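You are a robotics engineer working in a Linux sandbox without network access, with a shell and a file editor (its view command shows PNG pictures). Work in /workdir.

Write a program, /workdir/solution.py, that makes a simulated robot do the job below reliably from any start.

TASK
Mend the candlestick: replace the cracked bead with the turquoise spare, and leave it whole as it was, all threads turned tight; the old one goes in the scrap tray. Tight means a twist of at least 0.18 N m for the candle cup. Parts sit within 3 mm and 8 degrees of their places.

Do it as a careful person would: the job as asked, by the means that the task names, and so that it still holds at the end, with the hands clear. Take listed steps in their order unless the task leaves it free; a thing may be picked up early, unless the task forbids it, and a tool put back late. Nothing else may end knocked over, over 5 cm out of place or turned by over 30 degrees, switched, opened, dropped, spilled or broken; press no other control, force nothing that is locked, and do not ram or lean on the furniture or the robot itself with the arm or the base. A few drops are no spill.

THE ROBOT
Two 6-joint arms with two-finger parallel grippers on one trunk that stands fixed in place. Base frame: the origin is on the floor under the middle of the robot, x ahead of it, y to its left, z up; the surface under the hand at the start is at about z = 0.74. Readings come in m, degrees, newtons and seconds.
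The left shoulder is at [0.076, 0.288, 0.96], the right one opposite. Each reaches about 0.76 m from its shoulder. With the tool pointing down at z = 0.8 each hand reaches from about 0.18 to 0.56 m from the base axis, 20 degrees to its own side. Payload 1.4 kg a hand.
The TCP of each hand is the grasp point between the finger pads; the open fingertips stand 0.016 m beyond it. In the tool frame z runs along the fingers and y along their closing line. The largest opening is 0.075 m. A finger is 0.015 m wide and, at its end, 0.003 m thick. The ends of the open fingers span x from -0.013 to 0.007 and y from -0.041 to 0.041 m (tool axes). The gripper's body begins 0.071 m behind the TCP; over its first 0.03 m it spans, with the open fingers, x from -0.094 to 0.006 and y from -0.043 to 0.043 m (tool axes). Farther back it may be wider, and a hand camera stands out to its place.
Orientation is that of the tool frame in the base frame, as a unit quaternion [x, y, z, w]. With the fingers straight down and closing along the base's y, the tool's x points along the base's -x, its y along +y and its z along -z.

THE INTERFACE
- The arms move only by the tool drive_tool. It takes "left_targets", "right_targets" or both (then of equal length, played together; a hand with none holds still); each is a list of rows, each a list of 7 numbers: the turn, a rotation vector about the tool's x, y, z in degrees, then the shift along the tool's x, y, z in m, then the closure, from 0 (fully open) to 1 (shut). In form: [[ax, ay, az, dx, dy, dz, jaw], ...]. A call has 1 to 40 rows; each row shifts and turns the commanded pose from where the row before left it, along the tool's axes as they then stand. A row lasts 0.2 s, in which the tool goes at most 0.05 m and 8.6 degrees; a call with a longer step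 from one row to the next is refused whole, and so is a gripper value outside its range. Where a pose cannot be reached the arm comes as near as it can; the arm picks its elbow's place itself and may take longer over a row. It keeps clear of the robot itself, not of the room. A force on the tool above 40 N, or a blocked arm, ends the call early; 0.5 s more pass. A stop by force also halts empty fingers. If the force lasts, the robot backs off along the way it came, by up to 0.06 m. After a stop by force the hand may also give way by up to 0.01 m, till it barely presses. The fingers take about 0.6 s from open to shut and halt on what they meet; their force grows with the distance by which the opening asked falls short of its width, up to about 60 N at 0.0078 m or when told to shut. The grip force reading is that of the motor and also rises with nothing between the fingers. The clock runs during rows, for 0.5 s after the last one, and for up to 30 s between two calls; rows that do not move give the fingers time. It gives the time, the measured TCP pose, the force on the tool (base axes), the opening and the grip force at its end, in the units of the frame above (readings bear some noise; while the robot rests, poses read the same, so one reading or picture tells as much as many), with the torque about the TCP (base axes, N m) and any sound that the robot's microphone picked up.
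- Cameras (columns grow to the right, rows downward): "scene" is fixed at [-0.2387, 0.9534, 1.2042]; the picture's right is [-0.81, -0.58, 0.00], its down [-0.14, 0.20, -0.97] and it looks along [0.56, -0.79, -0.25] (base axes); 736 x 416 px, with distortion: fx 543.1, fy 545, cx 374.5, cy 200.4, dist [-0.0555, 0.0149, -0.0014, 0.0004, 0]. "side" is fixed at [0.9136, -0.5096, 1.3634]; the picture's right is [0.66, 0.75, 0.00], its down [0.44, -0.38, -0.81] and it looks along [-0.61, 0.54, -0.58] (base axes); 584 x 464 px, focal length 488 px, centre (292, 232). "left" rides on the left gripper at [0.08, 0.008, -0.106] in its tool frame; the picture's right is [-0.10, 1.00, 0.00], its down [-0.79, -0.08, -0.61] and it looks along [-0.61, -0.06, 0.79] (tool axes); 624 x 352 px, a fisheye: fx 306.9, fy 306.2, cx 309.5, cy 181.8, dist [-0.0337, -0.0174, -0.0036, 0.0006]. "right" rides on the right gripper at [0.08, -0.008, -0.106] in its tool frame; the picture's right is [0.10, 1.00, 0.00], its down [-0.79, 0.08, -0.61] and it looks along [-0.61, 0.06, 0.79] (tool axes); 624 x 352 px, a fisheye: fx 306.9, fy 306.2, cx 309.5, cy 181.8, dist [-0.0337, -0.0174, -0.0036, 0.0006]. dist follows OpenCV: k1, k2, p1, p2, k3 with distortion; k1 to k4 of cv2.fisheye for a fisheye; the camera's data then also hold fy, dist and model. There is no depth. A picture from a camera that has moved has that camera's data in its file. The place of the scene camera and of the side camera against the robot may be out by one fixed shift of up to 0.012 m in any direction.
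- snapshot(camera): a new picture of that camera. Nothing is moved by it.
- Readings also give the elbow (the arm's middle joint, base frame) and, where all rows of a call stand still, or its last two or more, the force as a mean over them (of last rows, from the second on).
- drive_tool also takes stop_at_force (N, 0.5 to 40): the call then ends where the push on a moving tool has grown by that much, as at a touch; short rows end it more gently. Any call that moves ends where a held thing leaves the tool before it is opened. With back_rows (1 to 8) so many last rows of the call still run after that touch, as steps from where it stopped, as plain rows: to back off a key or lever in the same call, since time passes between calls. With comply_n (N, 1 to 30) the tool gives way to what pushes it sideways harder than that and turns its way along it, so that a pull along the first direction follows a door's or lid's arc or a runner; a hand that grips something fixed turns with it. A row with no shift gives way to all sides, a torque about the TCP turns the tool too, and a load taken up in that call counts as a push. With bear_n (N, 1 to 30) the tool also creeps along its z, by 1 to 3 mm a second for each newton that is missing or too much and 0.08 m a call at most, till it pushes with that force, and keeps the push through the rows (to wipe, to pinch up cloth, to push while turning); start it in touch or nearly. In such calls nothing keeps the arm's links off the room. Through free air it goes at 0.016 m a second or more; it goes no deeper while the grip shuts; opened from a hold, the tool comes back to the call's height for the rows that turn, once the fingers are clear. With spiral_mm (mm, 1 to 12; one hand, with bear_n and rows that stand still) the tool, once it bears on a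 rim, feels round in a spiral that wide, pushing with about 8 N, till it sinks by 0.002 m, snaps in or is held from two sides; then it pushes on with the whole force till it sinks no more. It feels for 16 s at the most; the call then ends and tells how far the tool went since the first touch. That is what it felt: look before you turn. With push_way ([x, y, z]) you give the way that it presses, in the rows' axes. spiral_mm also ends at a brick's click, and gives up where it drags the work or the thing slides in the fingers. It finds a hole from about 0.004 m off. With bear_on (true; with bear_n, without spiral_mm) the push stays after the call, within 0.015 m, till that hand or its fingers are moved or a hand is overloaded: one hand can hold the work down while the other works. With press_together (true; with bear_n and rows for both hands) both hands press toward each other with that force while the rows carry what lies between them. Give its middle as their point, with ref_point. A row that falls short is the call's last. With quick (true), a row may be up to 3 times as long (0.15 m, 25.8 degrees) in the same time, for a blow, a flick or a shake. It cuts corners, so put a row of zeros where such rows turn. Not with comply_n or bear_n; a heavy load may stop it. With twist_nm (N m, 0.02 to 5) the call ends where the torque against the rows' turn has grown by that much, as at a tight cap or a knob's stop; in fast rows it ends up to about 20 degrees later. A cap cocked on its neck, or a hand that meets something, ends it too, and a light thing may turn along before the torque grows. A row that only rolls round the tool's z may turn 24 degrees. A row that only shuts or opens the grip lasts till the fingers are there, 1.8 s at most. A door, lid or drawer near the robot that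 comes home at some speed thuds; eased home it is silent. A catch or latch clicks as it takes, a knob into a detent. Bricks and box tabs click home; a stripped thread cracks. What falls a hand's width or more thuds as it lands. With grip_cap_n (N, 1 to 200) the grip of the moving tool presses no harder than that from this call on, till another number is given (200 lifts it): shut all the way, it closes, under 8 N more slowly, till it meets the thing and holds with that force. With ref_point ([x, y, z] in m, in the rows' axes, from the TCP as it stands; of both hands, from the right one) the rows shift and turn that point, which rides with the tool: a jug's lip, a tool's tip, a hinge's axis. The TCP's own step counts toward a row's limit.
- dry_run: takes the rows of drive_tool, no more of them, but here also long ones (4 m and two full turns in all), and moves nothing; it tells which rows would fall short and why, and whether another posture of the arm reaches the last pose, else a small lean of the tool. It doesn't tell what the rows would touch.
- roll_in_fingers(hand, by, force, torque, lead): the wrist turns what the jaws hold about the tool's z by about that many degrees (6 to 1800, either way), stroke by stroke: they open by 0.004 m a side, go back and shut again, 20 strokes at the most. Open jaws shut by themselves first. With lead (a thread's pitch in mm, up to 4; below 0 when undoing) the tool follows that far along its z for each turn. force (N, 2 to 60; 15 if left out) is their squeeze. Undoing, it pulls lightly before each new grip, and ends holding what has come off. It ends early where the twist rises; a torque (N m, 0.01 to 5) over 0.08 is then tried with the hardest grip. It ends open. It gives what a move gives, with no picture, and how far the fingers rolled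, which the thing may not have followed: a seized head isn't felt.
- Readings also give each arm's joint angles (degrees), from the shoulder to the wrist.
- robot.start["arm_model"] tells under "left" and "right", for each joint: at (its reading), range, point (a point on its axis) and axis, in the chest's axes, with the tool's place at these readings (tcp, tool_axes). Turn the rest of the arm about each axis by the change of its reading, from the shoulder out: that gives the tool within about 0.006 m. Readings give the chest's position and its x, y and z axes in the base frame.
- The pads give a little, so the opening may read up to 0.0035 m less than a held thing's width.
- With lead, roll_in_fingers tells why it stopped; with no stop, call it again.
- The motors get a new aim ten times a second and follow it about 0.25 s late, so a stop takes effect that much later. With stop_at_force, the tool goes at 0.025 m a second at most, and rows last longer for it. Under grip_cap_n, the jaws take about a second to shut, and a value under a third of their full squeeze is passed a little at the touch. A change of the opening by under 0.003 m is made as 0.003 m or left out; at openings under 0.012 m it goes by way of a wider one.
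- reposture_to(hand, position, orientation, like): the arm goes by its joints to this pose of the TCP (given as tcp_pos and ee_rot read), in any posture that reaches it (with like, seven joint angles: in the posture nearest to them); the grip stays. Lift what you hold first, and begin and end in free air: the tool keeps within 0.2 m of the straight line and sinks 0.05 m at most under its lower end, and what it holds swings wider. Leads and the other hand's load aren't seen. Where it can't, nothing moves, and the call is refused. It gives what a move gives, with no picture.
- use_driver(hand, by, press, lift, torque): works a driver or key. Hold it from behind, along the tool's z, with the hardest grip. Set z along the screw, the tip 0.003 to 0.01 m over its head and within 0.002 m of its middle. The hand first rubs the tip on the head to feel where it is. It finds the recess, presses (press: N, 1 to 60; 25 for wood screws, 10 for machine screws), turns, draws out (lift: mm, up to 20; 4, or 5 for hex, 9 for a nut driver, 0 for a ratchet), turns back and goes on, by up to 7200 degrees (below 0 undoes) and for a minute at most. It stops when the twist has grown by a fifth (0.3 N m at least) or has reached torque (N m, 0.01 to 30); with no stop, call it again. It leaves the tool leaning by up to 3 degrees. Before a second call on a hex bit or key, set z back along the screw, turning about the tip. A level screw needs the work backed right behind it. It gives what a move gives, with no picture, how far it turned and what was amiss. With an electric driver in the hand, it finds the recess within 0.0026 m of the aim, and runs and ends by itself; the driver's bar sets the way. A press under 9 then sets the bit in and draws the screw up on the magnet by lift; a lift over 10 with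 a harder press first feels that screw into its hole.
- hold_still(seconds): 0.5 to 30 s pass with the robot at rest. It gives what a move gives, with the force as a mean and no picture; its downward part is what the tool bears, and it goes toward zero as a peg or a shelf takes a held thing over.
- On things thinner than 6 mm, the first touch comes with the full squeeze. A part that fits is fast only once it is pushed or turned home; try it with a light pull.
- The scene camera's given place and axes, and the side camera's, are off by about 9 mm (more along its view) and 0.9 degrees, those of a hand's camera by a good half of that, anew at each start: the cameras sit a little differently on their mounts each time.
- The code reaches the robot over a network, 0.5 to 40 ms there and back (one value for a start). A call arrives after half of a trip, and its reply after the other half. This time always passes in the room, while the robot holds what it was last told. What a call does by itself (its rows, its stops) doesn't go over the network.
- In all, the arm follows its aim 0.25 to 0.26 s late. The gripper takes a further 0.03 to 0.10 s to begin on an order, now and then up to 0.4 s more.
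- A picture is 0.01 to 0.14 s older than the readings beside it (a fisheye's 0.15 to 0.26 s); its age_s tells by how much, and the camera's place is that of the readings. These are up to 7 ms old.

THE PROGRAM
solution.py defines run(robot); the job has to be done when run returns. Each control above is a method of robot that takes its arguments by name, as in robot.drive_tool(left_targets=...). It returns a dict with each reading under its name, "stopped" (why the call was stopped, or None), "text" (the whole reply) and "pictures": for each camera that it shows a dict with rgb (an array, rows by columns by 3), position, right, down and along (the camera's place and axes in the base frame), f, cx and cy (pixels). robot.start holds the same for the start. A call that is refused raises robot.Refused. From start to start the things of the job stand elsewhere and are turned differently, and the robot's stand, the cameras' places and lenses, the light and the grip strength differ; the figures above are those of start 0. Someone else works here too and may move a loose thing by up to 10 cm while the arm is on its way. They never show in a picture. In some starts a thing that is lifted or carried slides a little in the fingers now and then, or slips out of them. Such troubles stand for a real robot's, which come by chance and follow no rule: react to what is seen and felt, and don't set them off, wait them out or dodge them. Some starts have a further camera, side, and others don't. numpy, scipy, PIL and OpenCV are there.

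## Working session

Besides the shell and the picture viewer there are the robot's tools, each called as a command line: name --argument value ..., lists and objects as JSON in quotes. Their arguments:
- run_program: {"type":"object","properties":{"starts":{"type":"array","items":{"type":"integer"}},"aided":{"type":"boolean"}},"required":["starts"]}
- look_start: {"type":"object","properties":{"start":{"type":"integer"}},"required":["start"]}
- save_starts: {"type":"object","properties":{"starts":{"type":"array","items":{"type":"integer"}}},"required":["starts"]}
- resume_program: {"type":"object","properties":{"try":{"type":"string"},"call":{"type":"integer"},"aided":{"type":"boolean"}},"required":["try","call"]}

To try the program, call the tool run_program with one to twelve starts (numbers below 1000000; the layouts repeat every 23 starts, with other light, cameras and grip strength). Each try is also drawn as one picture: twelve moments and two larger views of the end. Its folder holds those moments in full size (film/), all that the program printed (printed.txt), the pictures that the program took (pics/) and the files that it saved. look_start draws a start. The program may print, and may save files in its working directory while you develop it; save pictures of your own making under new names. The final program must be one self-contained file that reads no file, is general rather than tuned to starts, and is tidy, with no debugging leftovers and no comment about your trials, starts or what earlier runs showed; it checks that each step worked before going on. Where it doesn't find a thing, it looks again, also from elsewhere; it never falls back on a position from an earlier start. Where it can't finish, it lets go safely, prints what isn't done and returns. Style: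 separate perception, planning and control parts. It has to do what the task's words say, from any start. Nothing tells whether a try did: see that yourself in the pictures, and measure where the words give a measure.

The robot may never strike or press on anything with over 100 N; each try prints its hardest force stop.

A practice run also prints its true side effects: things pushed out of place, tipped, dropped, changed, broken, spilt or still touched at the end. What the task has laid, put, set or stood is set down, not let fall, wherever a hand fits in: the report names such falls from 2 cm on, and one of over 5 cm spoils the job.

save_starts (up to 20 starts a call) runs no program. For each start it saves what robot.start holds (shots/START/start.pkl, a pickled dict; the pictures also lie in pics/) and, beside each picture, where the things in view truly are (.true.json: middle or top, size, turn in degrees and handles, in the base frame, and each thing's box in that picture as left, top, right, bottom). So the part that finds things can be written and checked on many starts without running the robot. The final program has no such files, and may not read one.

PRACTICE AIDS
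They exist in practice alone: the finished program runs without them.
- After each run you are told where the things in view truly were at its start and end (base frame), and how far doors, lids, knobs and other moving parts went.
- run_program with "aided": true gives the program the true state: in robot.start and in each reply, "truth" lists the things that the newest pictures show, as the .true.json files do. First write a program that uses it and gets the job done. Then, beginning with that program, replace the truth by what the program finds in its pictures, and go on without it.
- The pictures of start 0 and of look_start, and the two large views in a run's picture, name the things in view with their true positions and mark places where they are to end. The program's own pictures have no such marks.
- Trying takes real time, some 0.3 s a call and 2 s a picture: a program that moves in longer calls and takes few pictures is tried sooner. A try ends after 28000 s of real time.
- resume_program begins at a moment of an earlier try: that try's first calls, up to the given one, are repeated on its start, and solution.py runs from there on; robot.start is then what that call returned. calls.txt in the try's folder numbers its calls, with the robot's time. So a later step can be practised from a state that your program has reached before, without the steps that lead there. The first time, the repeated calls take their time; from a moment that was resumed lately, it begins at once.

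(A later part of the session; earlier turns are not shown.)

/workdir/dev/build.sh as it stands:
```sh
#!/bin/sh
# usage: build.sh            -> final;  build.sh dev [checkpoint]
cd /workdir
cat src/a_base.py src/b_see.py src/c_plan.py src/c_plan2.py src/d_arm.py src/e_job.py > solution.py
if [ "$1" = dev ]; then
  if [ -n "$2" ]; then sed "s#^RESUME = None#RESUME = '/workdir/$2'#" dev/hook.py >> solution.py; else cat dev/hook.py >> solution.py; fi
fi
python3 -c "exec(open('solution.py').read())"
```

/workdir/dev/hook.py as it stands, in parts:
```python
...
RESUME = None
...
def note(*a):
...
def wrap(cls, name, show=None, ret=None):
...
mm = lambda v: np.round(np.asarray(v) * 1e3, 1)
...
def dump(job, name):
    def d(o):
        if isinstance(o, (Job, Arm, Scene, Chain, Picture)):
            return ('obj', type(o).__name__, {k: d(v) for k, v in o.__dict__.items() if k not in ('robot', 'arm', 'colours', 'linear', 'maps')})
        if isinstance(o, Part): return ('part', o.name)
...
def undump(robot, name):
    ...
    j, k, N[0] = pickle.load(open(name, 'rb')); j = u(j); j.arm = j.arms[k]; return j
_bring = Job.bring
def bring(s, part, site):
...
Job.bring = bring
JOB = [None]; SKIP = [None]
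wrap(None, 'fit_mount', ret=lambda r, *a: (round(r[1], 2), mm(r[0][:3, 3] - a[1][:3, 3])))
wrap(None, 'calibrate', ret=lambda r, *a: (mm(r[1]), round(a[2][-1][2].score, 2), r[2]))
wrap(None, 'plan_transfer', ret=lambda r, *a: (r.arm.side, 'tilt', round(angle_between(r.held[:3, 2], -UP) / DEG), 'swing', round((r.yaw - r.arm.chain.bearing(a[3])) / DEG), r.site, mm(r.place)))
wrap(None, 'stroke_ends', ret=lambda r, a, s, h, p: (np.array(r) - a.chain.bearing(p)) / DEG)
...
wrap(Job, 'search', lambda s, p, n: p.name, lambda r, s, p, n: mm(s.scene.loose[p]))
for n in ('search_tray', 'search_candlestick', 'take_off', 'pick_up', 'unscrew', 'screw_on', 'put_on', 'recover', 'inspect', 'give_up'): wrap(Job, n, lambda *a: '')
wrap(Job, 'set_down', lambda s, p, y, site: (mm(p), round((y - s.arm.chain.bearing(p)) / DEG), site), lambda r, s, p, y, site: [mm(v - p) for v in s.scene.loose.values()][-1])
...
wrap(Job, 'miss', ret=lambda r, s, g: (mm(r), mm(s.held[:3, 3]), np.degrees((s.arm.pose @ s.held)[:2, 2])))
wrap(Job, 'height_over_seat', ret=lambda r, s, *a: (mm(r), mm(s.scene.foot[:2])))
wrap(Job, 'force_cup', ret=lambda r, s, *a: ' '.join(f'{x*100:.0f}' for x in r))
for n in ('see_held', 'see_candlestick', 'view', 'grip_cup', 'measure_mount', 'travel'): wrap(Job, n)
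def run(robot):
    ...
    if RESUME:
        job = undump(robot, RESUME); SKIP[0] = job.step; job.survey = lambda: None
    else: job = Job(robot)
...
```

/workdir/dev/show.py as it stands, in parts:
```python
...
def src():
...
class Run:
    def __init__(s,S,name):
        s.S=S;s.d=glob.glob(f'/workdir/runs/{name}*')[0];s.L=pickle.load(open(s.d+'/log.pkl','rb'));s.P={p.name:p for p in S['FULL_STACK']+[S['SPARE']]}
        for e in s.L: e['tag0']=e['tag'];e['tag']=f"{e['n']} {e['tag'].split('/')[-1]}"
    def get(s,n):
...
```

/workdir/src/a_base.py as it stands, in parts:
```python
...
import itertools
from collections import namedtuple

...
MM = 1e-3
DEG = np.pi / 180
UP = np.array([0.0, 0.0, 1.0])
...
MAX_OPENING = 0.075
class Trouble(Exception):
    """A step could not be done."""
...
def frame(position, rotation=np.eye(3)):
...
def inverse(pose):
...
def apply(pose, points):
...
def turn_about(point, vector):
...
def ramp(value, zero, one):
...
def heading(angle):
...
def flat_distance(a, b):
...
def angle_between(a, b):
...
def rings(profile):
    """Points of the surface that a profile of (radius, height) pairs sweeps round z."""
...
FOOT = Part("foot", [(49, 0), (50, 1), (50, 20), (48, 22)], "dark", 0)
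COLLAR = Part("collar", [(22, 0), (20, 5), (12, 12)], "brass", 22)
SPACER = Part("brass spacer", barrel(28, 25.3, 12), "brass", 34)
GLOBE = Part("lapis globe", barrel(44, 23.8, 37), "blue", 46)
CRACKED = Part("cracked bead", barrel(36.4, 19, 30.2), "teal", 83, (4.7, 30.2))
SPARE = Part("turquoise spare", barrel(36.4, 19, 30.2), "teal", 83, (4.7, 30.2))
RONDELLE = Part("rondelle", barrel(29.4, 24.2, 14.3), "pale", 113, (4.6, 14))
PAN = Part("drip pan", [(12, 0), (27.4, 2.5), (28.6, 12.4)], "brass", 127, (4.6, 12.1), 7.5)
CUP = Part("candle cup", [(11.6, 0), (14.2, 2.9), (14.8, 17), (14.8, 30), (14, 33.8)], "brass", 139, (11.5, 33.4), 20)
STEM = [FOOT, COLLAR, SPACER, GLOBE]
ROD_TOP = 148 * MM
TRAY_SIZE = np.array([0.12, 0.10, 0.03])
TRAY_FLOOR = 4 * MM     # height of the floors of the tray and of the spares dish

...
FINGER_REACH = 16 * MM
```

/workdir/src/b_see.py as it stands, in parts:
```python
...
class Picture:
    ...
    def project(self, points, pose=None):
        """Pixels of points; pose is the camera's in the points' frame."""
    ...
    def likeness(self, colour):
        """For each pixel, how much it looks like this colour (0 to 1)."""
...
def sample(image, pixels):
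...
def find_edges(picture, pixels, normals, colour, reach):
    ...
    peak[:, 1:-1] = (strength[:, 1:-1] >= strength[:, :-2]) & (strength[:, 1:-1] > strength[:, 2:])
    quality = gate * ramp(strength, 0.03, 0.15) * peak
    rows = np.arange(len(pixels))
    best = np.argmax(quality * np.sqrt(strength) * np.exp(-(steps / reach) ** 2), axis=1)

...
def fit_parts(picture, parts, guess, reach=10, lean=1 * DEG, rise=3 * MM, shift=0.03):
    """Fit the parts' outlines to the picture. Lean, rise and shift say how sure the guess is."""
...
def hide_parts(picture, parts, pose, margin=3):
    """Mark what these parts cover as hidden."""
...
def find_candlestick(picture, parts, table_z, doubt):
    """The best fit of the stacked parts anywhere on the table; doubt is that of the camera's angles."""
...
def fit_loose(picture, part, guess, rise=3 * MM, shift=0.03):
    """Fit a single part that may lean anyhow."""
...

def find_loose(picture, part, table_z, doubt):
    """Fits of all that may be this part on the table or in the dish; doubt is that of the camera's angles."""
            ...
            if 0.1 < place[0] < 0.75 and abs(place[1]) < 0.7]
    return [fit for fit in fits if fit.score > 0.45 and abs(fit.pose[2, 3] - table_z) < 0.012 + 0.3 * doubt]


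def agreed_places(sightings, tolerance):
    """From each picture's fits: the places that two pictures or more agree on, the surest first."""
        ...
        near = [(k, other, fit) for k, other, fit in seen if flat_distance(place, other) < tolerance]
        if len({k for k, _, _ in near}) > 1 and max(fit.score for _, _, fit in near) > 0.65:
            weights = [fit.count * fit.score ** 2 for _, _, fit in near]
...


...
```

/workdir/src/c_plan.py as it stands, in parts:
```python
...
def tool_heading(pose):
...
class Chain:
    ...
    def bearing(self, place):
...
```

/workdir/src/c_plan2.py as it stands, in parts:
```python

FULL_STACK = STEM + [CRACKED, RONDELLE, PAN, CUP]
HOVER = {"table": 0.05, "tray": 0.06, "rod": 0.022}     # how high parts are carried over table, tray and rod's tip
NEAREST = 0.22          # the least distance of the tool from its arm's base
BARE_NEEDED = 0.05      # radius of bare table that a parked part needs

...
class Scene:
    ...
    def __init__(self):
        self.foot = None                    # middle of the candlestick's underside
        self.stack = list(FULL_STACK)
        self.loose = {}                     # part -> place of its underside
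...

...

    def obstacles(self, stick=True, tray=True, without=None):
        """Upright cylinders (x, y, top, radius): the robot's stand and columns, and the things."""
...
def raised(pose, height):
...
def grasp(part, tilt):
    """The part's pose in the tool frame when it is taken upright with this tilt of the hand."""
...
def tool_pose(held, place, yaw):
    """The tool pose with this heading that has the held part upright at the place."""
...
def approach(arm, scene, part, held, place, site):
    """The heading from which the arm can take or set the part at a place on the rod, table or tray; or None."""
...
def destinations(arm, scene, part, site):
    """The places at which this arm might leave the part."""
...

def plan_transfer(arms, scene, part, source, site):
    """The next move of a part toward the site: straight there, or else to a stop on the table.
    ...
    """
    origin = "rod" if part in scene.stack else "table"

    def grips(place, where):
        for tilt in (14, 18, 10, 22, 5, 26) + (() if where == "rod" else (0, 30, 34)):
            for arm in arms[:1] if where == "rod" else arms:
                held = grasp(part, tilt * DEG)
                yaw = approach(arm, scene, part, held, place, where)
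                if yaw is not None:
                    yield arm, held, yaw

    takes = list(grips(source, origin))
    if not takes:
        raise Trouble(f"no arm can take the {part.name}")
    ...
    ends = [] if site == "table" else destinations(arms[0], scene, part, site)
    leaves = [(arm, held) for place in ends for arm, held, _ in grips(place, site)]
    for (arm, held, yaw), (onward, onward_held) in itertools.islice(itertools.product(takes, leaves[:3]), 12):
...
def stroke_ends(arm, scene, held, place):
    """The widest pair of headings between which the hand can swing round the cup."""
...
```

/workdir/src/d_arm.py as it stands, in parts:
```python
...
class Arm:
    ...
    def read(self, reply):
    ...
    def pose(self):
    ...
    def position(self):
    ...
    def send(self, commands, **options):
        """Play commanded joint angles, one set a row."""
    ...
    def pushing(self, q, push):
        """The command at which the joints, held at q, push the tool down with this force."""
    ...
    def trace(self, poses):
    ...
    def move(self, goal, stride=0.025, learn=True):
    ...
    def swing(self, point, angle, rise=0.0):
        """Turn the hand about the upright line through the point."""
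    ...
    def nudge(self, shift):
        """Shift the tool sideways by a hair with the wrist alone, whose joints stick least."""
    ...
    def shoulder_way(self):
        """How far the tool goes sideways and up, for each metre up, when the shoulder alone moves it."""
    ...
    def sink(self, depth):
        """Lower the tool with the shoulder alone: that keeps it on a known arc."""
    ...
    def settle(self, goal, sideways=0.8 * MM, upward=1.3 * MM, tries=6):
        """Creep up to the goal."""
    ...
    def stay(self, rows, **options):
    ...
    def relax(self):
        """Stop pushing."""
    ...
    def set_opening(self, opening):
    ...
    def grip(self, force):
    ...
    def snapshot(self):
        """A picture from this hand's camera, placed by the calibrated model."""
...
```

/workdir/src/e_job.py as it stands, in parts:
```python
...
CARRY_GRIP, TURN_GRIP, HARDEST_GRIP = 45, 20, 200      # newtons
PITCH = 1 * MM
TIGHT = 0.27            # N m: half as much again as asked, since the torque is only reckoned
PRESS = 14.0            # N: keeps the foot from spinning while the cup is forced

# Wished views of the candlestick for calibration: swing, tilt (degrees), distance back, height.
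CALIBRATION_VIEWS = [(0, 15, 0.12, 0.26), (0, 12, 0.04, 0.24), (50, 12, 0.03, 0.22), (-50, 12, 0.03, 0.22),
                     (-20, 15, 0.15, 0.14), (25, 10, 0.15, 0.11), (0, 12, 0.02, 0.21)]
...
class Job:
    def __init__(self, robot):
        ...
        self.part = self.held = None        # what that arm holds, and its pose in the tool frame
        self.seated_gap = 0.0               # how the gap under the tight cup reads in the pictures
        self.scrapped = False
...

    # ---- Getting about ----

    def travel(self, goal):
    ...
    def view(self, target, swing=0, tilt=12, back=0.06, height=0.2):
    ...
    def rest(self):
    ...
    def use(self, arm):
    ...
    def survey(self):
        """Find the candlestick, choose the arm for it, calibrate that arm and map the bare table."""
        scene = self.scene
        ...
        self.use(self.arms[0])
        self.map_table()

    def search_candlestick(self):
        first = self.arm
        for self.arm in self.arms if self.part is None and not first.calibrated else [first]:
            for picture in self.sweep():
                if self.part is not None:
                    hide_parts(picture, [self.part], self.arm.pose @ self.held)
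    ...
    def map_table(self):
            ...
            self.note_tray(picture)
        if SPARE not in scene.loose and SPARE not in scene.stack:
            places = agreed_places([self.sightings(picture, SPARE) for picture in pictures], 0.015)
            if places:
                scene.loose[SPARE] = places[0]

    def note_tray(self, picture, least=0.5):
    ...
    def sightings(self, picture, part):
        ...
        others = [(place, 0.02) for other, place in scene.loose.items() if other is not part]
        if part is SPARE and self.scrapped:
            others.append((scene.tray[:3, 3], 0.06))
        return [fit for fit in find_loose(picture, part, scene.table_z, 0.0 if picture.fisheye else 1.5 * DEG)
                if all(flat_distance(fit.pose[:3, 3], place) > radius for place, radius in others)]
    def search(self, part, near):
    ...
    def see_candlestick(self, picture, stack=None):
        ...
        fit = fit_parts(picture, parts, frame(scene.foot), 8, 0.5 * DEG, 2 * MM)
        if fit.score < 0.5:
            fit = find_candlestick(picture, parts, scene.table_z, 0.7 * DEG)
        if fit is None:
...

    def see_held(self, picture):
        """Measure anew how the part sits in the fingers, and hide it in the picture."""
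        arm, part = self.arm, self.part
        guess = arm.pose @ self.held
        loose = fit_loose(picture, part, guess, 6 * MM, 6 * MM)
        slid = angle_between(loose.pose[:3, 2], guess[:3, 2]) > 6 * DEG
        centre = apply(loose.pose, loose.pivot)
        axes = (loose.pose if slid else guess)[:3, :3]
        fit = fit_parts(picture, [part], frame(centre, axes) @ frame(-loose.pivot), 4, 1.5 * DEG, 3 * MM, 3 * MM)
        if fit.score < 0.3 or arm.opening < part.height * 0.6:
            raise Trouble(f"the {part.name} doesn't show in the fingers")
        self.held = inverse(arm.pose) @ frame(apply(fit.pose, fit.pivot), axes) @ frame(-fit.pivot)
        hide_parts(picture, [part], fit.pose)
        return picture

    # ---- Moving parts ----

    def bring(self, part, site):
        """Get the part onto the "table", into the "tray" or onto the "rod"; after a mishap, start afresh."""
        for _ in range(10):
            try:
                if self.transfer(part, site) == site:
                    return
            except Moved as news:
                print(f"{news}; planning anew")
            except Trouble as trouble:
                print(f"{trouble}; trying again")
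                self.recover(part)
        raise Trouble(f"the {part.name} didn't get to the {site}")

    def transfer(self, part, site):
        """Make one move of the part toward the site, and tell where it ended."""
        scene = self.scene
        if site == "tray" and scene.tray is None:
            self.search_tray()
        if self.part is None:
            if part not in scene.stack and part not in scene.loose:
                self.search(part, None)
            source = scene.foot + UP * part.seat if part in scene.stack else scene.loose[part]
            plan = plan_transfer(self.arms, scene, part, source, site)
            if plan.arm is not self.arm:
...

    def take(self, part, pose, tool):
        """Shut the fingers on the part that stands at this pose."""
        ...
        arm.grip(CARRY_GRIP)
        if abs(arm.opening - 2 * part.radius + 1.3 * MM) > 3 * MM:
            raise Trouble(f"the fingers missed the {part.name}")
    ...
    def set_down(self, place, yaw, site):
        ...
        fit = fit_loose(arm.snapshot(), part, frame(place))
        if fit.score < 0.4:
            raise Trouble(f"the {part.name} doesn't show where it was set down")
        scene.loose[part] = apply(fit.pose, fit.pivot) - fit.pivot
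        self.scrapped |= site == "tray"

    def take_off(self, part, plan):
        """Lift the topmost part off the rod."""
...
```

View /workdir/pics/z.png

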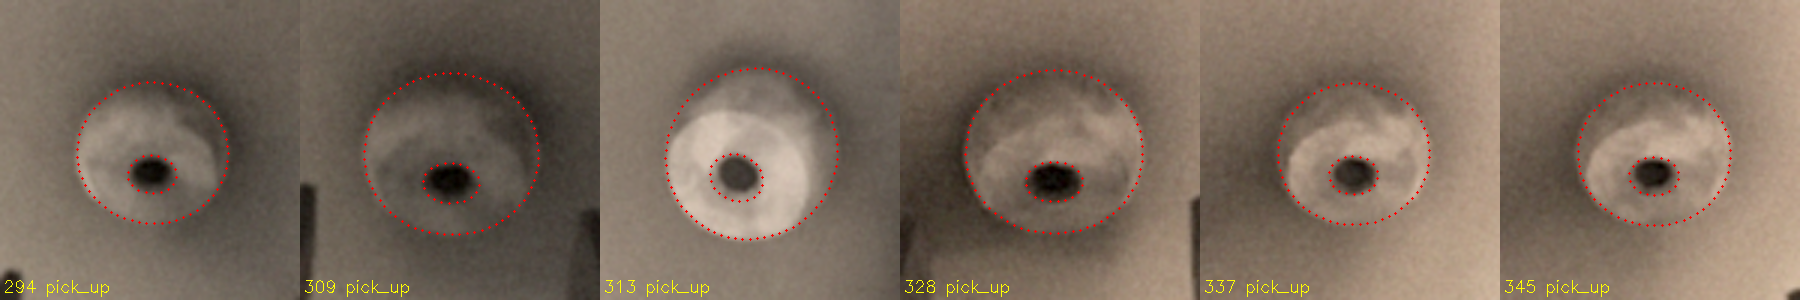

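```bash
cd /workdir; cp -r src /tmp/src_ctx3; python3 - <<'E'
def sub(f,pairs):
    s=open(f).read()
    for a,b in pairs:
        assert s.count(a)==1,(f,a,s.count(a))
        s=s.replace(a,b)
    open(f,'w').write(s)
def between(f,a,b,new):
    s=open(f).read();i=s.index(a);j=s.index(b,i) if b else len(s)
    open(f,'w').write(s[:i]+new+s[j:])
sub('src/a_base.py',[('"pale", 113, (4.6, 14))','"pale", 113, (4.3, 14))'),
('STEM = [FOOT, COLLAR, SPACER, GLOBE]\n','STEM = [FOOT, COLLAR, SPACER, GLOBE]\nBROKEN = STEM + [CRACKED, RONDELLE, PAN, CUP]\nMENDED = STEM + [SPARE, RONDELLE, PAN, CUP]\n')])
sub('src/b_see.py',[
("    quality = gate * ramp(strength, 0.03, 0.15) * peak\n","    quality = gate * peak * (ramp(strength, 0.02, 0.08) if colour == \"pale\" else ramp(strength, 0.03, 0.15))\n"),
("max(fit.score for _, _, fit in near) > 0.65:","max(fit.score for _, _, fit in near) > 0.58:"),
("""    return [fit for fit in fits if fit.score > 0.45 and abs(fit.pose[2, 3] - table_z) < 0.012 + 0.3 * doubt]
""","""    if part.colour == "pale":       # other parts have dark holes too
        face = rings([(0.6 * part.radius, part.height)])
        fits = [fit for fit in fits if sample(picture.likeness("pale"), picture.project(apply(fit.pose, face))).mean() > 0.7]
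    return [fit for fit in fits if fit.score > 0.45 and abs(fit.pose[2, 3] - table_z) < 0.012 + 0.3 * doubt]
"""),
("def find_loose(",'''def fit_held(picture, part, guess, tool):
    """Fit the part in the fingers of this tool pose, where it may have slid or rolled since the guess."""
    def attempt(slide):
        loose = fit_loose(picture, part, frame(tool[:3, :3] @ slide) @ guess, 5 * MM, 5 * MM)
        middle = apply(loose.pose, loose.pivot)
        rolled = angle_between(loose.pose[:3, 2], guess[:3, 2]) > 6 * DEG
        poses = [frame(middle, pose[:3, :3]) @ frame(-loose.pivot) for pose in [guess] + [loose.pose] * int(rolled)]
        fits = [fit_parts(picture, [part], pose, 4, 0.7 * DEG, 3 * MM, 3 * MM) for pose in poses]
        return fits[-1] if fits[-1].score > fits[0].score + 0.05 else fits[0]

    fit = attempt(np.zeros(3))
    if fit.score < 0.55:
        slides = 6 * MM * np.array([[0, 0, 1], [1, 0, 0], [-1, 0, 0], [0, 0, -1], [0, 0, 2]])
        other = max(map(attempt, slides), key=lambda fit: fit.score)
        fit = other if other.score > fit.score + 0.1 else fit
    return fit


def find_loose(''')])
sub('src/c_plan2.py',[("\n\nFULL_STACK = STEM + [CRACKED, RONDELLE, PAN, CUP]\n","\n\n"),("list(FULL_STACK)","list(BROKEN)"),
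('''def plan_transfer(arms, scene, part, source, site):''','''def grips(arms, scene, part, place, site):
    """The ways (arm, part's pose in the tool frame, heading) to take the part at a place, the best first."""
    for tilt in (14, 18, 10, 22, 5, 26) + (() if site == "rod" else (0, 30, 34)):
        for arm in arms[:1] if site == "rod" else arms:
            held = grasp(part, tilt * DEG)
            yaw = approach(arm, scene, part, held, place, site)
            if yaw is not None:
                yield arm, held, yaw


def plan_transfer(arms, scene, part, site):'''),
('''    origin = "rod" if part in scene.stack else "table"

    def grips(place, where):
        for tilt in (14, 18, 10, 22, 5, 26) + (() if where == "rod" else (0, 30, 34)):
            for arm in arms[:1] if where == "rod" else arms:
                held = grasp(part, tilt * DEG)
                yaw = approach(arm, scene, part, held, place, where)
                if yaw is not None:
                    yield arm, held, yaw

    takes = list(grips(source, origin))
''','''    source = (scene.foot + UP * part.seat, "rod") if part in scene.stack else (scene.loose[part], "table")
    takes = list(grips(arms, scene, part, *source))
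'''),("in grips(place, site)]","in grips(arms, scene, part, place, site)]")])
f='src/e_job.py'
between(f,'TIGHT = 0.27','# Wished views','''TIGHT = 0.27            # N m: half as much again as asked, since the torque is only reckoned
BARELY_TIGHT = 0.2      # N m: enough where the foot or the fingers slip sooner
PRESS = 14.0            # N: keeps the foot from spinning while the cup is forced

''')
between(f,'        self.seated_gap = 0.0','    # ---- Getting about','''        self.seated_gap = None              # how the gap under the tight cup reads in the pictures
        self.scrapped = self.tight = False

    def mend(self):
        """Do the next due step till none is left. After a mishap, find out how things stand and go on."""
        self.survey()
        setbacks, doubtful = Counter(), None
        while not self.tight:
            part, site = self.next_move()
            try:
                if doubtful is not None:
                    self.recover(doubtful)
                    doubtful = None
                elif part in self.scene.stack and site == "rod":
                    self.tighten()
                else:
                    self.transfer(part, site)
            except Trouble as trouble:
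                setbacks[str(trouble)] += 0.4 if isinstance(trouble, Moved) else 1
                if max(setbacks.values()) > 3.9 or sum(setbacks.values()) > 20:
                    raise
                print(f"Setback: {trouble}.")
                if doubtful is None and not isinstance(trouble, Moved):
                    doubtful = part
        self.inspect()

    def next_move(self):
        """The part to handle next, and where it is to go: onto the "table", into the "tray" or onto the "rod"."""
        stack = self.scene.stack
        if self.scrapped:
            return MENDED[min(len(stack), len(MENDED) - 1)], "rod"
        part = self.part or (stack[-1] if CRACKED in stack else CRACKED)
        return part, "tray" if part is CRACKED else "table"

''')
sub(f,[('''        self.map_table()

''','''        self.map_table()
        if scene.tray is None:
            self.search_tray()
        if SPARE not in scene.loose:
            self.search(SPARE, None)

'''),
('''        """Find the candlestick, choose the arm for it, calibrate that arm and map the bare table."""''','''        """Find the candlestick, choose and calibrate the arm for it, and find all else that the job needs."""'''),
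('''        if SPARE not in scene.loose and SPARE not in scene.stack:
            places = agreed_places([self.sightings(picture, SPARE) for picture in pictures], 0.015)
            if places:
                scene.loose[SPARE] = places[0]
''','''        for place in agreed_places([self.sightings(picture, SPARE) for picture in pictures], 0.015)[:1]:
            scene.loose[SPARE] = place
'''),
('''        if part is SPARE and self.scrapped:
''','''        if part is SPARE and self.scrapped:
            self.note_tray(picture)
''')])
between(f,'    def see_held(','    def take(self','''    def see_held(self, picture):
        """Measure anew how the part sits in the fingers, and hide it in the picture."""
        arm, part = self.arm, self.part
        if arm.opening < part.height * 0.6:
            raise Trouble(f"the {part.name} has slipped out of the fingers")
        guess = arm.pose @ self.held
        fit = fit_held(picture, part, guess, arm.pose)
        if fit.score < 0.3:
            raise Trouble(f"the {part.name} doesn't show in the fingers")
        rolled = angle_between(fit.pose[:3, 2], guess[:3, 2]) > 5 * DEG
        axes = (fit.pose if rolled else guess)[:3, :3]
        self.held = inverse(arm.pose) @ frame(apply(fit.pose, fit.pivot), axes) @ frame(-fit.pivot)
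        hide_parts(picture, [part], fit.pose)
        return picture

    def see_gap(self, picture, part):
        """How far the part stands over its seat at the top of the stack; infinite if it doesn't show there."""
        guess = frame(self.scene.foot + UP * (part.seat + (3 * MM if part is CUP else 0)))
        fit = fit_parts(picture, [part], guess, 10, 0.7 * DEG, 4 * MM, 2 * MM)
        if fit.score > 0.3:
            hide_parts(picture, [part], fit.pose)
        foot = self.see_candlestick(picture, [other for other in self.scene.stack if other is not part])
        return apply(fit.pose, fit.pivot)[2] - fit.pivot[2] - foot[2] - part.seat if fit.score > 0.3 else np.inf

    # ---- Moving parts ----

    def transfer(self, part, site):
        """Make one move of the part toward the site."""
        scene, places = self.scene, []
        if site == "tray" and scene.tray is None:
            self.search_tray()
        if self.part is None:
            if part not in scene.stack and part not in scene.loose:
                self.search(part, None)
            self.use(plan_transfer(self.arms, scene, part, site).arm)
            plan = plan_transfer(self.arms, scene, part, site)      # calibration may have changed the arm's reach
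            self.use(plan.arm)
            if part in scene.stack:
                self.take_off(part, plan)
            else:
                self.pick_up(part, plan)
            site, places = plan.site, [plan.place] * (plan.site == "table")
        elif site == "rod" and self.arm is not self.arms[0]:
            site = "table"
        for site in (site, "table"):
            for place in places + destinations(self.arm, scene, part, site):
                yaw = approach(self.arm, scene, part, self.held, place, site)
                if yaw is not None:
                    return self.put_on(yaw) if site == "rod" else self.set_down(place, yaw, site)
        raise Trouble(f"there is no place for the {part.name}")

''')
sub(f,[("abs(arm.opening - 2 * part.radius + 1.3 * MM) > 3 * MM","abs(arm.opening - 2 * part.radius + 2.2 * MM) > 3 * MM"),
("            if fit.score < 0.5:\n                self.withdraw()","            if fit.score < 0.38:\n                self.withdraw()"),
("""        if fit.score < 0.4:
            raise Trouble(f"the {part.name} doesn't show where it was set down")
        scene.loose[part] = apply(fit.pose, fit.pivot) - fit.pivot
        self.scrapped |= site == "tray"
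""","""        if fit.score < 0.35:
            raise Trouble(f"the {part.name} doesn't show where it was set down")
        scene.loose[part] = apply(fit.pose, fit.pivot) - fit.pivot
        self.scrapped |= part is CRACKED and scene.in_tray(scene.loose[part])
""")])
sub('src/c_plan2.py',[('''    def obstacles(self, stick''','''    def in_tray(self, place):
        return self.tray is not None and all(np.abs(apply(inverse(self.tray), place)[:2]) < TRAY_SIZE[:2] / 2 - 0.01)

    def obstacles(self, stick''')])
between(f,'    def take_off(',None,'''    def reach_for(self, part, held, yaw):
        """Bring the open fingers round the topmost part on the rod; gives the part's place."""
        arm, scene = self.arm, self.scene
        clear = max(ROD_TOP - part.seat, part.height) + (0.018 if part is CUP else 0.012)
        self.travel(raised(tool_pose(held, scene.foot + UP * part.seat, yaw), clear))
        arm.set_opening(2 * part.radius + 0.016)
        for _ in range(2):
            place = self.see_candlestick(arm.snapshot()) + UP * part.seat
            arm.move(tool_pose(held, place, yaw), 0.012)
        return place

    def take_off(self, part, plan):
        """Lift the topmost part off the rod."""
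        arm, scene = self.arm, self.scene
        place = self.reach_for(part, plan.held, plan.yaw)
        if part is CUP:
            self.unscrew(plan.held)
        else:
            self.take(part, frame(place), tool_pose(plan.held, place, plan.yaw))
        scene.stack.pop()
        underside = (arm.pose @ self.held)[2, 3]
        arm.move(raised(arm.pose, scene.foot[2] + ROD_TOP + HOVER["rod"] - underside), 6 * MM, learn=False)
        self.see_candlestick(self.see_held(arm.snapshot()))

    def miss(self, gap):
        """The shift that would bring the held part's hole to this height over the rod's tip."""
        foot = self.see_candlestick(self.see_held(self.arm.snapshot()))
        return foot + UP * (ROD_TOP + gap) - (self.arm.pose @ self.held)[:3, 3]

    def thread(self, yaw, aside):
        """Aim the held part's hole at the rod's tip, or this far aside, and dip it; tells whether it went on."""
        arm, gap, dip = self.arm, 3.5 * MM, 5.5 * MM
        shift = self.miss(gap + 3 * MM)
        arm.move(tool_pose(self.held, (arm.pose @ self.held)[:3, 3] + shift, yaw), 8 * MM)
        for _ in range(10):
            shift = self.miss(gap)
            drift = arm.shoulder_way()[:2] * (gap + 1 * MM - shift[2])
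            if abs(shift[2]) > 2 * MM:
                arm.sink(-shift[2])
            elif np.linalg.norm(shift[:2] + aside[:2] + drift) > 0.7 * MM:
                arm.nudge(shift[:2] + aside[:2] + drift)
            else:
                break
        shift[2] -= gap
        for _ in range(2):
            arm.sink(dip - shift[2])
            shift = self.miss(0.0)
            if shift[2] > 1.8 * MM and np.linalg.norm(shift[:2]) < 2.5 * MM:
                return True
        arm.sink(-0.012)
        return False

    def put_on(self, yaw):
        """Thread the held part onto the rod and lower it to its seat."""
        arm, scene, part = self.arm, self.scene, self.part
        self.travel(tool_pose(self.held, scene.foot + UP * (ROD_TOP + HOVER["rod"]), yaw))
        if not any(self.thread(yaw, heading(yaw) * aside * MM) for aside in (0, 0, 1.8, -1.8, 0)):
            raise Trouble(f"the {part.name} won't go onto the rod")
        if part is CUP:
            self.start_thread()
        else:
            start = (arm.pose @ self.held)[2, 3] - scene.foot[2]
            for height in np.linspace(start, part.seat - 1 * MM, int((start - part.seat) / 0.014) + 2)[1:]:
                arm.move(frame(scene.foot + UP * height - (arm.pose @ self.held)[:3, 3]) @ arm.pose, 5 * MM, learn=False)
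                if (arm.pose @ self.held)[2, 3] - scene.foot[2] > height + 7 * MM:
                    raise Trouble(f"the {part.name} doesn't slide down the rod")
        self.let_go()
        scene.stack.append(part)
        self.withdraw()
        if abs(self.see_gap(arm.snapshot(), part)) > (9 if part is CUP else 3.5) * MM:
            raise Trouble(f"the {part.name} isn't on its seat")

    # ---- The cup's thread ----

    def line_up(self, held, yaw):
        """Swing the open hand round the cup to this heading, ready to grip; gives the gap under the cup."""
        arm, scene = self.arm, self.scene
        arm.swing(scene.foot, yaw - tool_heading(arm.pose))
        gap = self.see_gap(arm.snapshot(), CUP)
        if not -2.5 * MM < gap < 9 * MM:
            raise Trouble("the candle cup doesn't show on the rod")
        if self.seated_gap is None:
            self.seated_gap = np.clip(gap, -1 * MM, 1 * MM)
        arm.settle(tool_pose(held, scene.foot + UP * (CUP.seat + gap), yaw), 1.2 * MM, 1.8 * MM, 3)
        return gap - self.seated_gap

    def force_cup(self, angle, press, friction=0.0, enough=0.7):
        """Grip the cup hard, press on it and turn it in steps till the twist is enough; gives the twists.

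        It ends too where the twist stays high without growing: then the foot or the fingers slip.
        """
        arm, way = self.arm, np.sign(angle)
        arm.grip(HARDEST_GRIP)
        start, turn, twists = arm.pose, 0.0, []
        arm.send(np.linspace(arm.command, arm.pushing(arm.q, press), 4)[1:])
        while turn < abs(angle) and max(twists, default=0) < enough and np.sum(np.array(twists) > 0.12) < 14:
            turn += (3 if twists and twists[-1] > 0.07 else 6) * DEG
            q = arm.trace([turn_about(self.scene.foot, UP * way * turn) @ start])[0]
            arm.send([arm.pushing(q, press)] * 2)
            readings = [arm.torque[2]]
            while len(readings) < 4 and -way * np.mean(readings) - friction > BARELY_TIGHT:
                arm.stay(1)
                readings.append(arm.torque[2])
            twists.append(-way * np.mean(readings) - friction)
        arm.relax()
        return twists

    def unscrew(self, held):
        """Turn the cup till it is free of its thread; ends holding it."""
        arm, scene = self.arm, self.scene
        low, high = stroke_ends(arm, scene, held, scene.foot + UP * CUP.seat)
        gaps = []
        for stroke in range(int(12 * 2 * np.pi / (high - low))):
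            gaps.append(self.line_up(held, low))
            if stroke % 3 == 0 and gaps[-1] < 0.7 * MM:
                self.force_cup(min(36 * DEG, high - low), PRESS)
            else:
                arm.grip(TURN_GRIP)
            turn = high - tool_heading(arm.pose)
            arm.swing(scene.foot, turn, PITCH * turn / (2 * np.pi))
            if gaps[-1] > 4.8 * MM:
                arm.grip(CARRY_GRIP)
                arm.sink(-4 * MM)
                gap = self.see_gap(arm.snapshot(), CUP)
                if max(gaps[-3:]) + 2 * MM < gap - self.seated_gap < np.inf:
                    self.part, self.held = CUP, inverse(arm.pose) @ frame(scene.foot + UP * (CUP.seat + gap))
                    return
                arm.sink(4 * MM)
            arm.set_opening(0.045)
        raise Trouble("the candle cup doesn't come off")

    def start_thread(self):
        """Give the cup, held on the rod's tip, a turn back and a first turn down."""
        arm, scene = self.arm, self.scene
        low, high = stroke_ends(arm, scene, self.held, scene.foot + UP * (CUP.seat + 6 * MM))
        arm.swing(scene.foot, high - tool_heading(arm.pose))
        arm.swing(scene.foot, low - high, -1 * MM)

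    def tighten(self):
        """Screw the cup down, and force it once it is near its seat."""
        self.use(self.arms[0])
        arm, scene = self.arm, self.scene
        _, held, yaw = next(grips(self.arms, scene, CUP, scene.foot + UP * CUP.seat, "rod"), [None] * 3)
        if held is None:
            raise Trouble("the hand can't reach the candle cup")
        self.reach_for(CUP, held, yaw)
        low, high = stroke_ends(arm, scene, held, scene.foot + UP * CUP.seat)
        lead = PITCH * (high - low) / (2 * np.pi)
        idle, peaks = [0.06] * 5, []        # twists read while the cup runs free; highest twists on its seat
        for stroke in range(int(12 * 2 * np.pi / (high - low))):
            gap = self.line_up(held, high)
            if idle[5:] or min(gap, 7 * MM - stroke * lead) < lead + 0.7 * MM:
                friction = np.clip(np.median(idle), 0.03, 0.12)
                twists = self.force_cup(low - high, PRESS + 4 * len(peaks), friction, TIGHT)
                idle += [twist + friction for twist in twists if twist < 0.1]
                peaks += [max(twists)] * (max(twists) > 0.14)
            else:
                arm.grip(TURN_GRIP)
                arm.swing(scene.foot, low - high, -lead - 0.7 * MM)
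            arm.set_opening(0.045)
            if max(peaks, default=0) > (TIGHT if len(peaks) < 3 else BARELY_TIGHT):
                break
        else:
            raise Trouble("the candle cup doesn't get tight")
        self.withdraw()
        if self.see_gap(arm.snapshot(), CUP) - self.seated_gap > 2.5 * MM:
            self.transfer(CUP, "table")
            raise Trouble("the candle cup jammed above its seat")
        self.tight = True

    # ---- Mishaps and the end ----

    def withdraw(self):
        """Raise the hand straight up, clear of the candlestick if it is there, else of the table's things."""
        arm, scene = self.arm, self.scene
        top = max(ROD_TOP, scene.stack[-1].seat + scene.stack[-1].height + (6 * MM if CUP in scene.stack else 0))
        lowest = arm.position[2] - FINGER_REACH - (0 if self.part is None else 0.01)
        near = flat_distance(arm.position, scene.foot) < 0.04
        height = scene.table_z + (top + 0.012 if near else HOVER["table"]) - lowest
        if height > 2 * MM:
            arm.move(raised(arm.pose, height), 0.012, learn=False)

    def get_clear(self):
        """Take the hand away from what it was doing, with the part if that is still in the fingers."""
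        arm = self.arm
        arm.stay(4)
        if self.part is not None and arm.opening < self.part.height * 0.6:
            self.part = self.held = None
        if self.part is None:
            arm.set_opening(arm.opening + 0.012)
        self.withdraw()

    def recover(self, part):
        """After a mishap with this part: set it down if it is still held, else find out where it is."""
        scene, last = self.scene, self.scene.loose.get(part, self.arm.position)
        self.get_clear()
        if self.part is not None:
            self.transfer(self.part, "table")
            return
        below = [other for other in scene.stack if other is not part]
        if flat_distance(last, scene.foot) < 0.05 or part in scene.stack:
            self.use(self.arms[0])
            self.arm.set_opening(MAX_OPENING)
            picture = self.view(scene.foot + UP * 0.1, 0, 12, 0.04, 0.24)
            if picture is not None and self.see_gap(picture, part) < (9 if part is CUP else 4.5) * MM:
                scene.stack = below + [part]
                return
        scene.stack = below
        scene.loose.pop(part, None)
        self.search(part, np.r_[last[:2], scene.table_z])
        self.scrapped |= part is CRACKED and scene.in_tray(scene.loose[part])

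    def inspect(self):
        """Take a last look at the whole candlestick, and leave the hands clear of it."""
        picture = self.view(self.scene.foot + UP * 0.08, 0, 15, 0.1, 0.25)
        whole = picture is None or find_candlestick(picture, MENDED, self.scene.table_z, 1 * DEG) is not None
        self.rest()
        if not whole:
            raise Trouble("the candlestick doesn't look whole")

    def give_up(self):
        """Put down what is held, take the hand away, and tell what is left to do."""
        for step in (self.get_clear, lambda: self.part and self.transfer(self.part, "table"), self.rest):
            try:
                step()
            except (Trouble, self.robot.Refused) as trouble:
                print(f"While letting go: {trouble}.")
        left = ["put the cracked bead into the scrap tray"] * (not self.scrapped)
        left += [f"fit the {part.name}" for part in MENDED if part not in self.scene.stack]
        left += ["tighten the candle cup"] * (not self.tight)
        print("Not done: " + ("; ".join(left) or "the final check") + ".")


def run(robot):
    job = Job(robot)
    try:
        job.mend()
        print("The candlestick is mended and the cracked bead is in the scrap tray.")
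    except (Trouble, robot.Refused) as trouble:
        print(f"Giving up: {trouble}.")
        job.give_up()
''')
sub('src/a_base.py',[('from collections import namedtuple','from collections import Counter, namedtuple')])
# hook
h='dev/hook.py'
between(h,'_bring = Job.bring','JOB = [None]','''def stepper(name):
    f = getattr(Job, name)
    def g(s, *a):
        if not TAG: dump(s, f'ck{N[0]}.pkl')
        note('=====', name, *[getattr(x, 'name', x) for x in a], 'cpu', round(time.process_time()))
        TAG.append(name)
        try: return f(s, *a)
        finally: TAG.pop()
    setattr(Job, name, g)
for n in ('transfer', 'tighten', 'recover'): stepper(n)
''')
sub(h,[("JOB = [None]; SKIP = [None]","JOB = [None]"),("'swing', round((r.yaw - r.arm.chain.bearing(a[3])) / DEG)","'yaw', round(r.yaw / DEG)"),
("'screw_on', 'put_on', 'recover', ","'start_thread', 'put_on', "),("'height_over_seat'","'see_gap'"),("'grip_cup'","'line_up'"),
("job = undump(robot, RESUME); SKIP[0] = job.step; job.survey = lambda: None","job = undump(robot, RESUME); job.survey = lambda: None; job.tight = False"),
("wrap(Job, 'force_cup', ret=lambda r, s, *a: ' '.join(f'{x*100:.0f}' for x in r))","wrap(Job, 'force_cup', ret=lambda r, s, *a: (np.round(a[1:3], 3).tolist(), ' '.join(f'{x*100:.0f}' for x in r)))\nwrap(Job, 'thread', ret=lambda r, *a: r)\nwrap(None, 'fit_held', ret=lambda r, p, part, g, t: (round(r.score, 2), mm(t[:3, :3].T @ (apply(r.pose, r.pivot) - apply(g, r.pivot))), round(angle_between(r.pose[:3, 2], g[:3, 2]) / DEG)))")])
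sub('dev/show.py',[("S['FULL_STACK']","S['BROKEN']")])
E
grep -n FULL_STACK src/* dev/t2.py; sh dev/build.sh dev && cd dev && cat > t9.py <<'E'
from show import *
S=src();globals().update(S)
rng=np.random.default_rng(0)
for name in ('023_start100','023_start102','023_start92'):
    R=Run(S,name);seen={}
    for e in R.L:
        if not e['part']: continue
        k=(e['part'],e['tag0'].split('/')[-1]);seen[k]=seen.get(k,0)+1
        if seen[k]>1: continue
        e,p=R.get(e['n']);part=R.P[e['part']];g=e['tool']@e['held']
        f=fit_held(p,part,g,e['tool']);c=apply(f.pose,f.pivot);g=frame(c-apply(g,f.pivot))@g
        errs=[]
        for d in ([0,0,0],[3,0,0],[-3,0,0],[0,0,-4],[0,0,-8],[-6,0,-6]):
            h=fit_held(p,part,frame(e['tool'][:3,:3]@np.array(d)*MM)@g,e['tool'])
            errs.append(round(float(np.linalg.norm(apply(h.pose,h.pivot)-c))*1e3,1))
        print(name[9:],e['n'],*k,round(f.score,2),round(angle_between(f.pose[:3,2],g[:3,2])/DEG),errs)
E
python3 t9.py
```

```text
100 178 candle cup take_off 0.56 0 [0.0, 0.1, 0.1, 0.2, 0.6, 0.4]
100 180 candle cup set_down 1.0 0 [0.0, 0.0, 0.0, 0.0, 0.5, 0.0]
100 195 drip pan take_off 0.82 0 [0.0, 0.0, 0.0, 0.0, 0.0, 0.0]
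100 197 drip pan set_down 0.9 0 [0.0, 0.0, 0.0, 0.0, 0.1, 0.0]
100 212 rondelle take_off 0.86 0 [0.0, 0.1, 0.0, 0.1, 0.3, 0.1]
100 214 rondelle set_down 0.75 0 [0.0, 0.4, 1.0, 0.7, 4.3, 1.6]
100 231 cracked bead take_off 0.55 0 [0.0, 0.0, 0.0, 0.0, 0.1, 0.0]
100 233 cracked bead set_down 0.49 0 [0.1, 0.1, 0.0, 0.2, 0.1, 0.0]
100 248 turquoise spare pick_up 0.83 0 [0.0, 0.0, 0.0, 0.0, 0.0, 0.0]
100 250 turquoise spare miss 0.64 0 [0.0, 0.0, 0.0, 0.2, 0.3, 0.2]
100 328 rondelle pick_up 0.65 0 [1.4, 0.3, 2.5, 0.9, 1.5, 3.7]
100 330 rondelle miss 0.87 0 [0.1, 0.1, 0.0, 0.2, 0.3, 0.2]
100 361 drip pan pick_up 0.9 0 [0.0, 0.0, 0.0, 0.0, 0.0, 0.0]
100 363 drip pan miss 0.85 0 [0.0, 0.0, 0.0, 0.0, 0.0, 0.0]
100 385 candle cup pick_up 1.0 0 [0.0, 0.0, 0.0, 0.0, 0.0, 0.0]
100 387 candle cup miss 0.72 0 [0.0, 0.0, 0.1, 0.0, 0.1, 0.1]
102 214 candle cup take_off 0.53 0 [0.0, 0.1, 0.0, 0.2, 0.4, 0.1]
102 216 candle cup set_down 0.77 0 [0.1, 0.1, 0.1, 0.0, 0.0, 0.1]
102 232 drip pan take_off 0.9 0 [0.0, 0.0, 0.0, 0.0, 0.0, 0.0]
102 234 drip pan set_down 0.97 0 [0.0, 0.0, 0.0, 0.0, 0.0, 0.0]
102 256 rondelle take_off 0.92 0 [0.1, 0.1, 0.0, 0.2, 0.4, 0.3]
102 258 rondelle set_down 0.77 0 [0.4, 1.1, 0.2, 1.3, 1.9, 1.6]
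102 274 cracked bead take_off 0.55 0 [0.0, 0.1, 0.1, 0.1, 0.1, 0.3]
102 276 cracked bead set_down 0.73 0 [0.0, 0.0, 0.0, 0.0, 0.0, 0.0]
102 318 cracked bead pick_up 0.77 0 [0.0, 0.0, 0.0, 0.0, 0.0, 0.0]
102 337 turquoise spare pick_up 0.78 0 [0.0, 0.0, 0.0, 0.0, 0.1, 0.0]
102 339 turquoise spare miss 0.6 0 [0.0, 0.0, 0.0, 0.7, 0.0, 0.3]
92 173 candle cup take_off 0.7 0 [0.0, 0.1, 0.1, 0.1, 0.6, 0.0]
92 175 candle cup set_down 0.86 0 [0.0, 0.0, 0.0, 0.0, 0.0, 0.0]
92 191 drip pan take_off 0.84 0 [0.0, 0.0, 0.0, 0.0, 0.0, 0.0]
92 193 drip pan set_down 0.91 0 [0.0, 0.0, 0.0, 0.0, 0.0, 0.0]
92 208 rondelle take_off 0.81 0 [0.0, 0.1, 0.0, 0.1, 1.4, 0.2]
92 210 rondelle set_down 0.81 0 [0.1, 0.1, 0.0, 0.2, 0.3, 0.1]
92 228 cracked bead take_off 0.78 0 [0.0, 0.0, 0.0, 0.0, 0.0, 0.0]
92 230 cracked bead set_down 0.76 0 [0.0, 0.0, 0.0, 0.0, 0.0, 0.0]
92 272 turquoise spare pick_up 0.71 0 [0.0, 0.0, 0.0, 0.0, 0.2, 0.1]
92 274 turquoise spare set_down 0.77 0 [0.0, 0.0, 0.0, 0.0, 0.0, 0.0]
92 296 turquoise spare miss 0.88 0 [0.0, 0.0, 0.0, 0.0, 0.0, 0.0]
```

```bash
cd /workdir; ls runs/023_start100 | head -20; sh dev/build.sh dev runs/023_start100/ck376.pkl
```

```text
calls.txt
ck186.pkl
ck203.pkl
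ck220.pkl
ck239.pkl
ck263.pkl
ck351.pkl
ck376.pkl
ck38.pkl
film
film.png
log.pkl
notes.txt
pics
printed.txt
solution.py
```

resume_program --try "023_start100" --call 376

```text
start 100: the program ran to its end; ended at 652 s after 0 calls; force stops 0; side effects: none; picture: runs/024_start100/film.png
truly, at the start (base frame, m): candlestick foot middle [0.359, -0.183, 0.814], turned 74.0 degrees; brass spacer middle [0.359, -0.183, 0.78], turned 74.0 degrees; lapis globe middle [0.359, -0.183, 0.804], turned 74.0 degrees; turquoise spare middle [0.398, -0.309, 0.759], turned 82.0 degrees; howlite rondelle middle [0.359, -0.183, 0.86], turned 74.0 degrees; drip pan middle [0.359, -0.183, 0.873], turned 74.0 degrees; candle cup middle [0.359, -0.183, 0.896], turned 74.0 degrees; cracked bead middle [0.359, -0.183, 0.838], turned 74.0 degrees; scrap tray top [0.343, 0.11, 0.744], turned -76.0 degrees; malachite spare middle [0.389, -0.372, 0.756], turned 82.0 degrees; spares dish middle [0.39, -0.368, 0.746], turned -98.0 degrees; amethyst spare middle [0.38, -0.432, 0.756], turned 82.0 degrees; scrap tray middle [0.343, 0.11, 0.755], turned -76.0 degrees; polishing cloth middle [0.53, 0.45, 0.758], its own corners [[0.582, 0.526, 0.741], [0.531, 0.533, 0.748], [0.507, 0.356, 0.741], [0.613, 0.436, 0.753]], 29% lying open
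truly, at the end (base frame, m): candlestick foot middle [0.362, -0.184, 0.814], turned 82.0 degrees; brass spacer middle [0.362, -0.184, 0.78], turned 82.0 degrees; lapis globe middle [0.362, -0.184, 0.804], turned 82.0 degrees; turquoise spare middle [0.362, -0.184, 0.838], turned 104.0 degrees; howlite rondelle middle [0.362, -0.184, 0.86], turned 82.0 degrees; drip pan middle [0.362, -0.184, 0.873], turned 82.0 degrees; candle cup middle [0.283, -0.041, 0.757], turned 92.0 degrees; cracked bead middle [0.338, 0.115, 0.759], turned 116.0 degrees; scrap tray top [0.343, 0.11, 0.744], turned -76.0 degrees; malachite spare middle [0.389, -0.372, 0.756], turned 82.0 degrees; spares dish middle [0.39, -0.368, 0.746], turned -98.0 degrees; amethyst spare middle [0.38, -0.432, 0.756], turned 82.0 degrees; scrap tray middle [0.343, 0.11, 0.755], turned -76.0 degrees; candlestick leaflet middle [0.683, -0.027, 0.873], turned -109.0 degrees; polishing cloth middle [0.53, 0.45, 0.758], its own corners [[0.582, 0.526, 0.741], [0.531, 0.533, 0.748], [0.507, 0.356, 0.741], [0.613, 0.436, 0.753]], 29% lying open
Traceback (most recent call last):
  File "solution.py", line 1814, in run
    job.mend(); print('DONE')
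    ~~~~~~~~^^
  File "solution.py", line 1144, in mend
    self.transfer(part, site)
    ~~~~~~~~~~~~~^^^^^^^^^^^^
  File "solution.py", line 1782, in g
    if not TAG: dump(s, f'ck{N[0]}.pkl')
                ~~~~^^^^^^^^^^^^^^^^^^^^
  File "solution.py", line 1767, in dump
    pickle.dump((d(job), job.arms.index(job.arm), N[0]), open(name, 'wb'))
    ~~~~~~~~~~~^^^^^^^^^^^^^^^^^^^^^^^^^^^^^^^^^^^^^^^^^^^^^^^^^^^^^^^^^^^
AttributeError: Can't get local object 'run.<locals>.<lambda>'

calls 376 pics 0 cpu 1
```

```bash
cd /workdir; sed -i "s/if k not in ('robot', 'arm', /if k not in ('robot', 'survey', 'arm', /" dev/hook.py; sh dev/build.sh dev runs/023_start100/ck376.pkl; grep -n "RESUME =" solution.py
```

```text
1719:RESUME = '/workdir/runs/023_start100/ck376.pkl'
```

resume_program --try "023_start100" --call 376

```text
start 100: the program ran to its end; ended at 1063 s after 356 calls; force stops 0; side effects: none; picture: runs/025_start100/film.png
truly, at the start (base frame, m): candlestick foot middle [0.359, -0.183, 0.814], turned 74.0 degrees; brass spacer middle [0.359, -0.183, 0.78], turned 74.0 degrees; lapis globe middle [0.359, -0.183, 0.804], turned 74.0 degrees; turquoise spare middle [0.398, -0.309, 0.759], turned 82.0 degrees; howlite rondelle middle [0.359, -0.183, 0.86], turned 74.0 degrees; drip pan middle [0.359, -0.183, 0.873], turned 74.0 degrees; candle cup middle [0.359, -0.183, 0.896], turned 74.0 degrees; cracked bead middle [0.359, -0.183, 0.838], turned 74.0 degrees; scrap tray top [0.343, 0.11, 0.744], turned -76.0 degrees; malachite spare middle [0.389, -0.372, 0.756], turned 82.0 degrees; spares dish middle [0.39, -0.368, 0.746], turned -98.0 degrees; amethyst spare middle [0.38, -0.432, 0.756], turned 82.0 degrees;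 scrap tray middle [0.343, 0.11, 0.755], turned -76.0 degrees; polishing cloth middle [0.53, 0.45, 0.758], its own corners [[0.582, 0.526, 0.741], [0.531, 0.533, 0.748], [0.507, 0.356, 0.741], [0.613, 0.436, 0.753]], 29% lying open
truly, at the end (base frame, m): candlestick foot middle [0.366, -0.181, 0.814], turned 82.0 degrees; brass spacer middle [0.365, -0.181, 0.78], turned 83.0 degrees; lapis globe middle [0.366, -0.18, 0.804], turned 83.0 degrees; turquoise spare middle [0.365, -0.181, 0.838], turned 102.0 degrees; howlite rondelle middle [0.366, -0.181, 0.86], turned 82.0 degrees; drip pan middle [0.366, -0.181, 0.873], turned 83.0 degrees; candle cup middle [0.284, -0.041, 0.757], turned 92.0 degrees; cracked bead middle [0.338, 0.115, 0.759], turned 116.0 degrees; scrap tray top [0.343, 0.11, 0.744], turned -76.0 degrees; malachite spare middle [0.389, -0.372, 0.756], turned 82.0 degrees; amethyst spare middle [0.38, -0.432, 0.756], turned 82.0 degrees; spares dish middle [0.39, -0.368, 0.746], turned -98.0 degrees; polishing cloth middle [0.53, 0.45, 0.758], its own corners [[0.582, 0.526, 0.741], [0.531, 0.533, 0.748], [0.507, 0.356, 0.741], [0.613, 0.436, 0.753]], 29% lying open; scrap tray middle [0.343, 0.11, 0.755], turned -76.0 degrees
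Setback: the candle cup won't go onto the rod.
Setback: the candle cup won't go onto the rod.
Setback: the candle cup won't go onto the rod.
NOT FINISHED the candle cup won't go onto the rod
Not done: fit the candle cup; tighten the candle cup.
calls 732 pics 155 cpu 35
```

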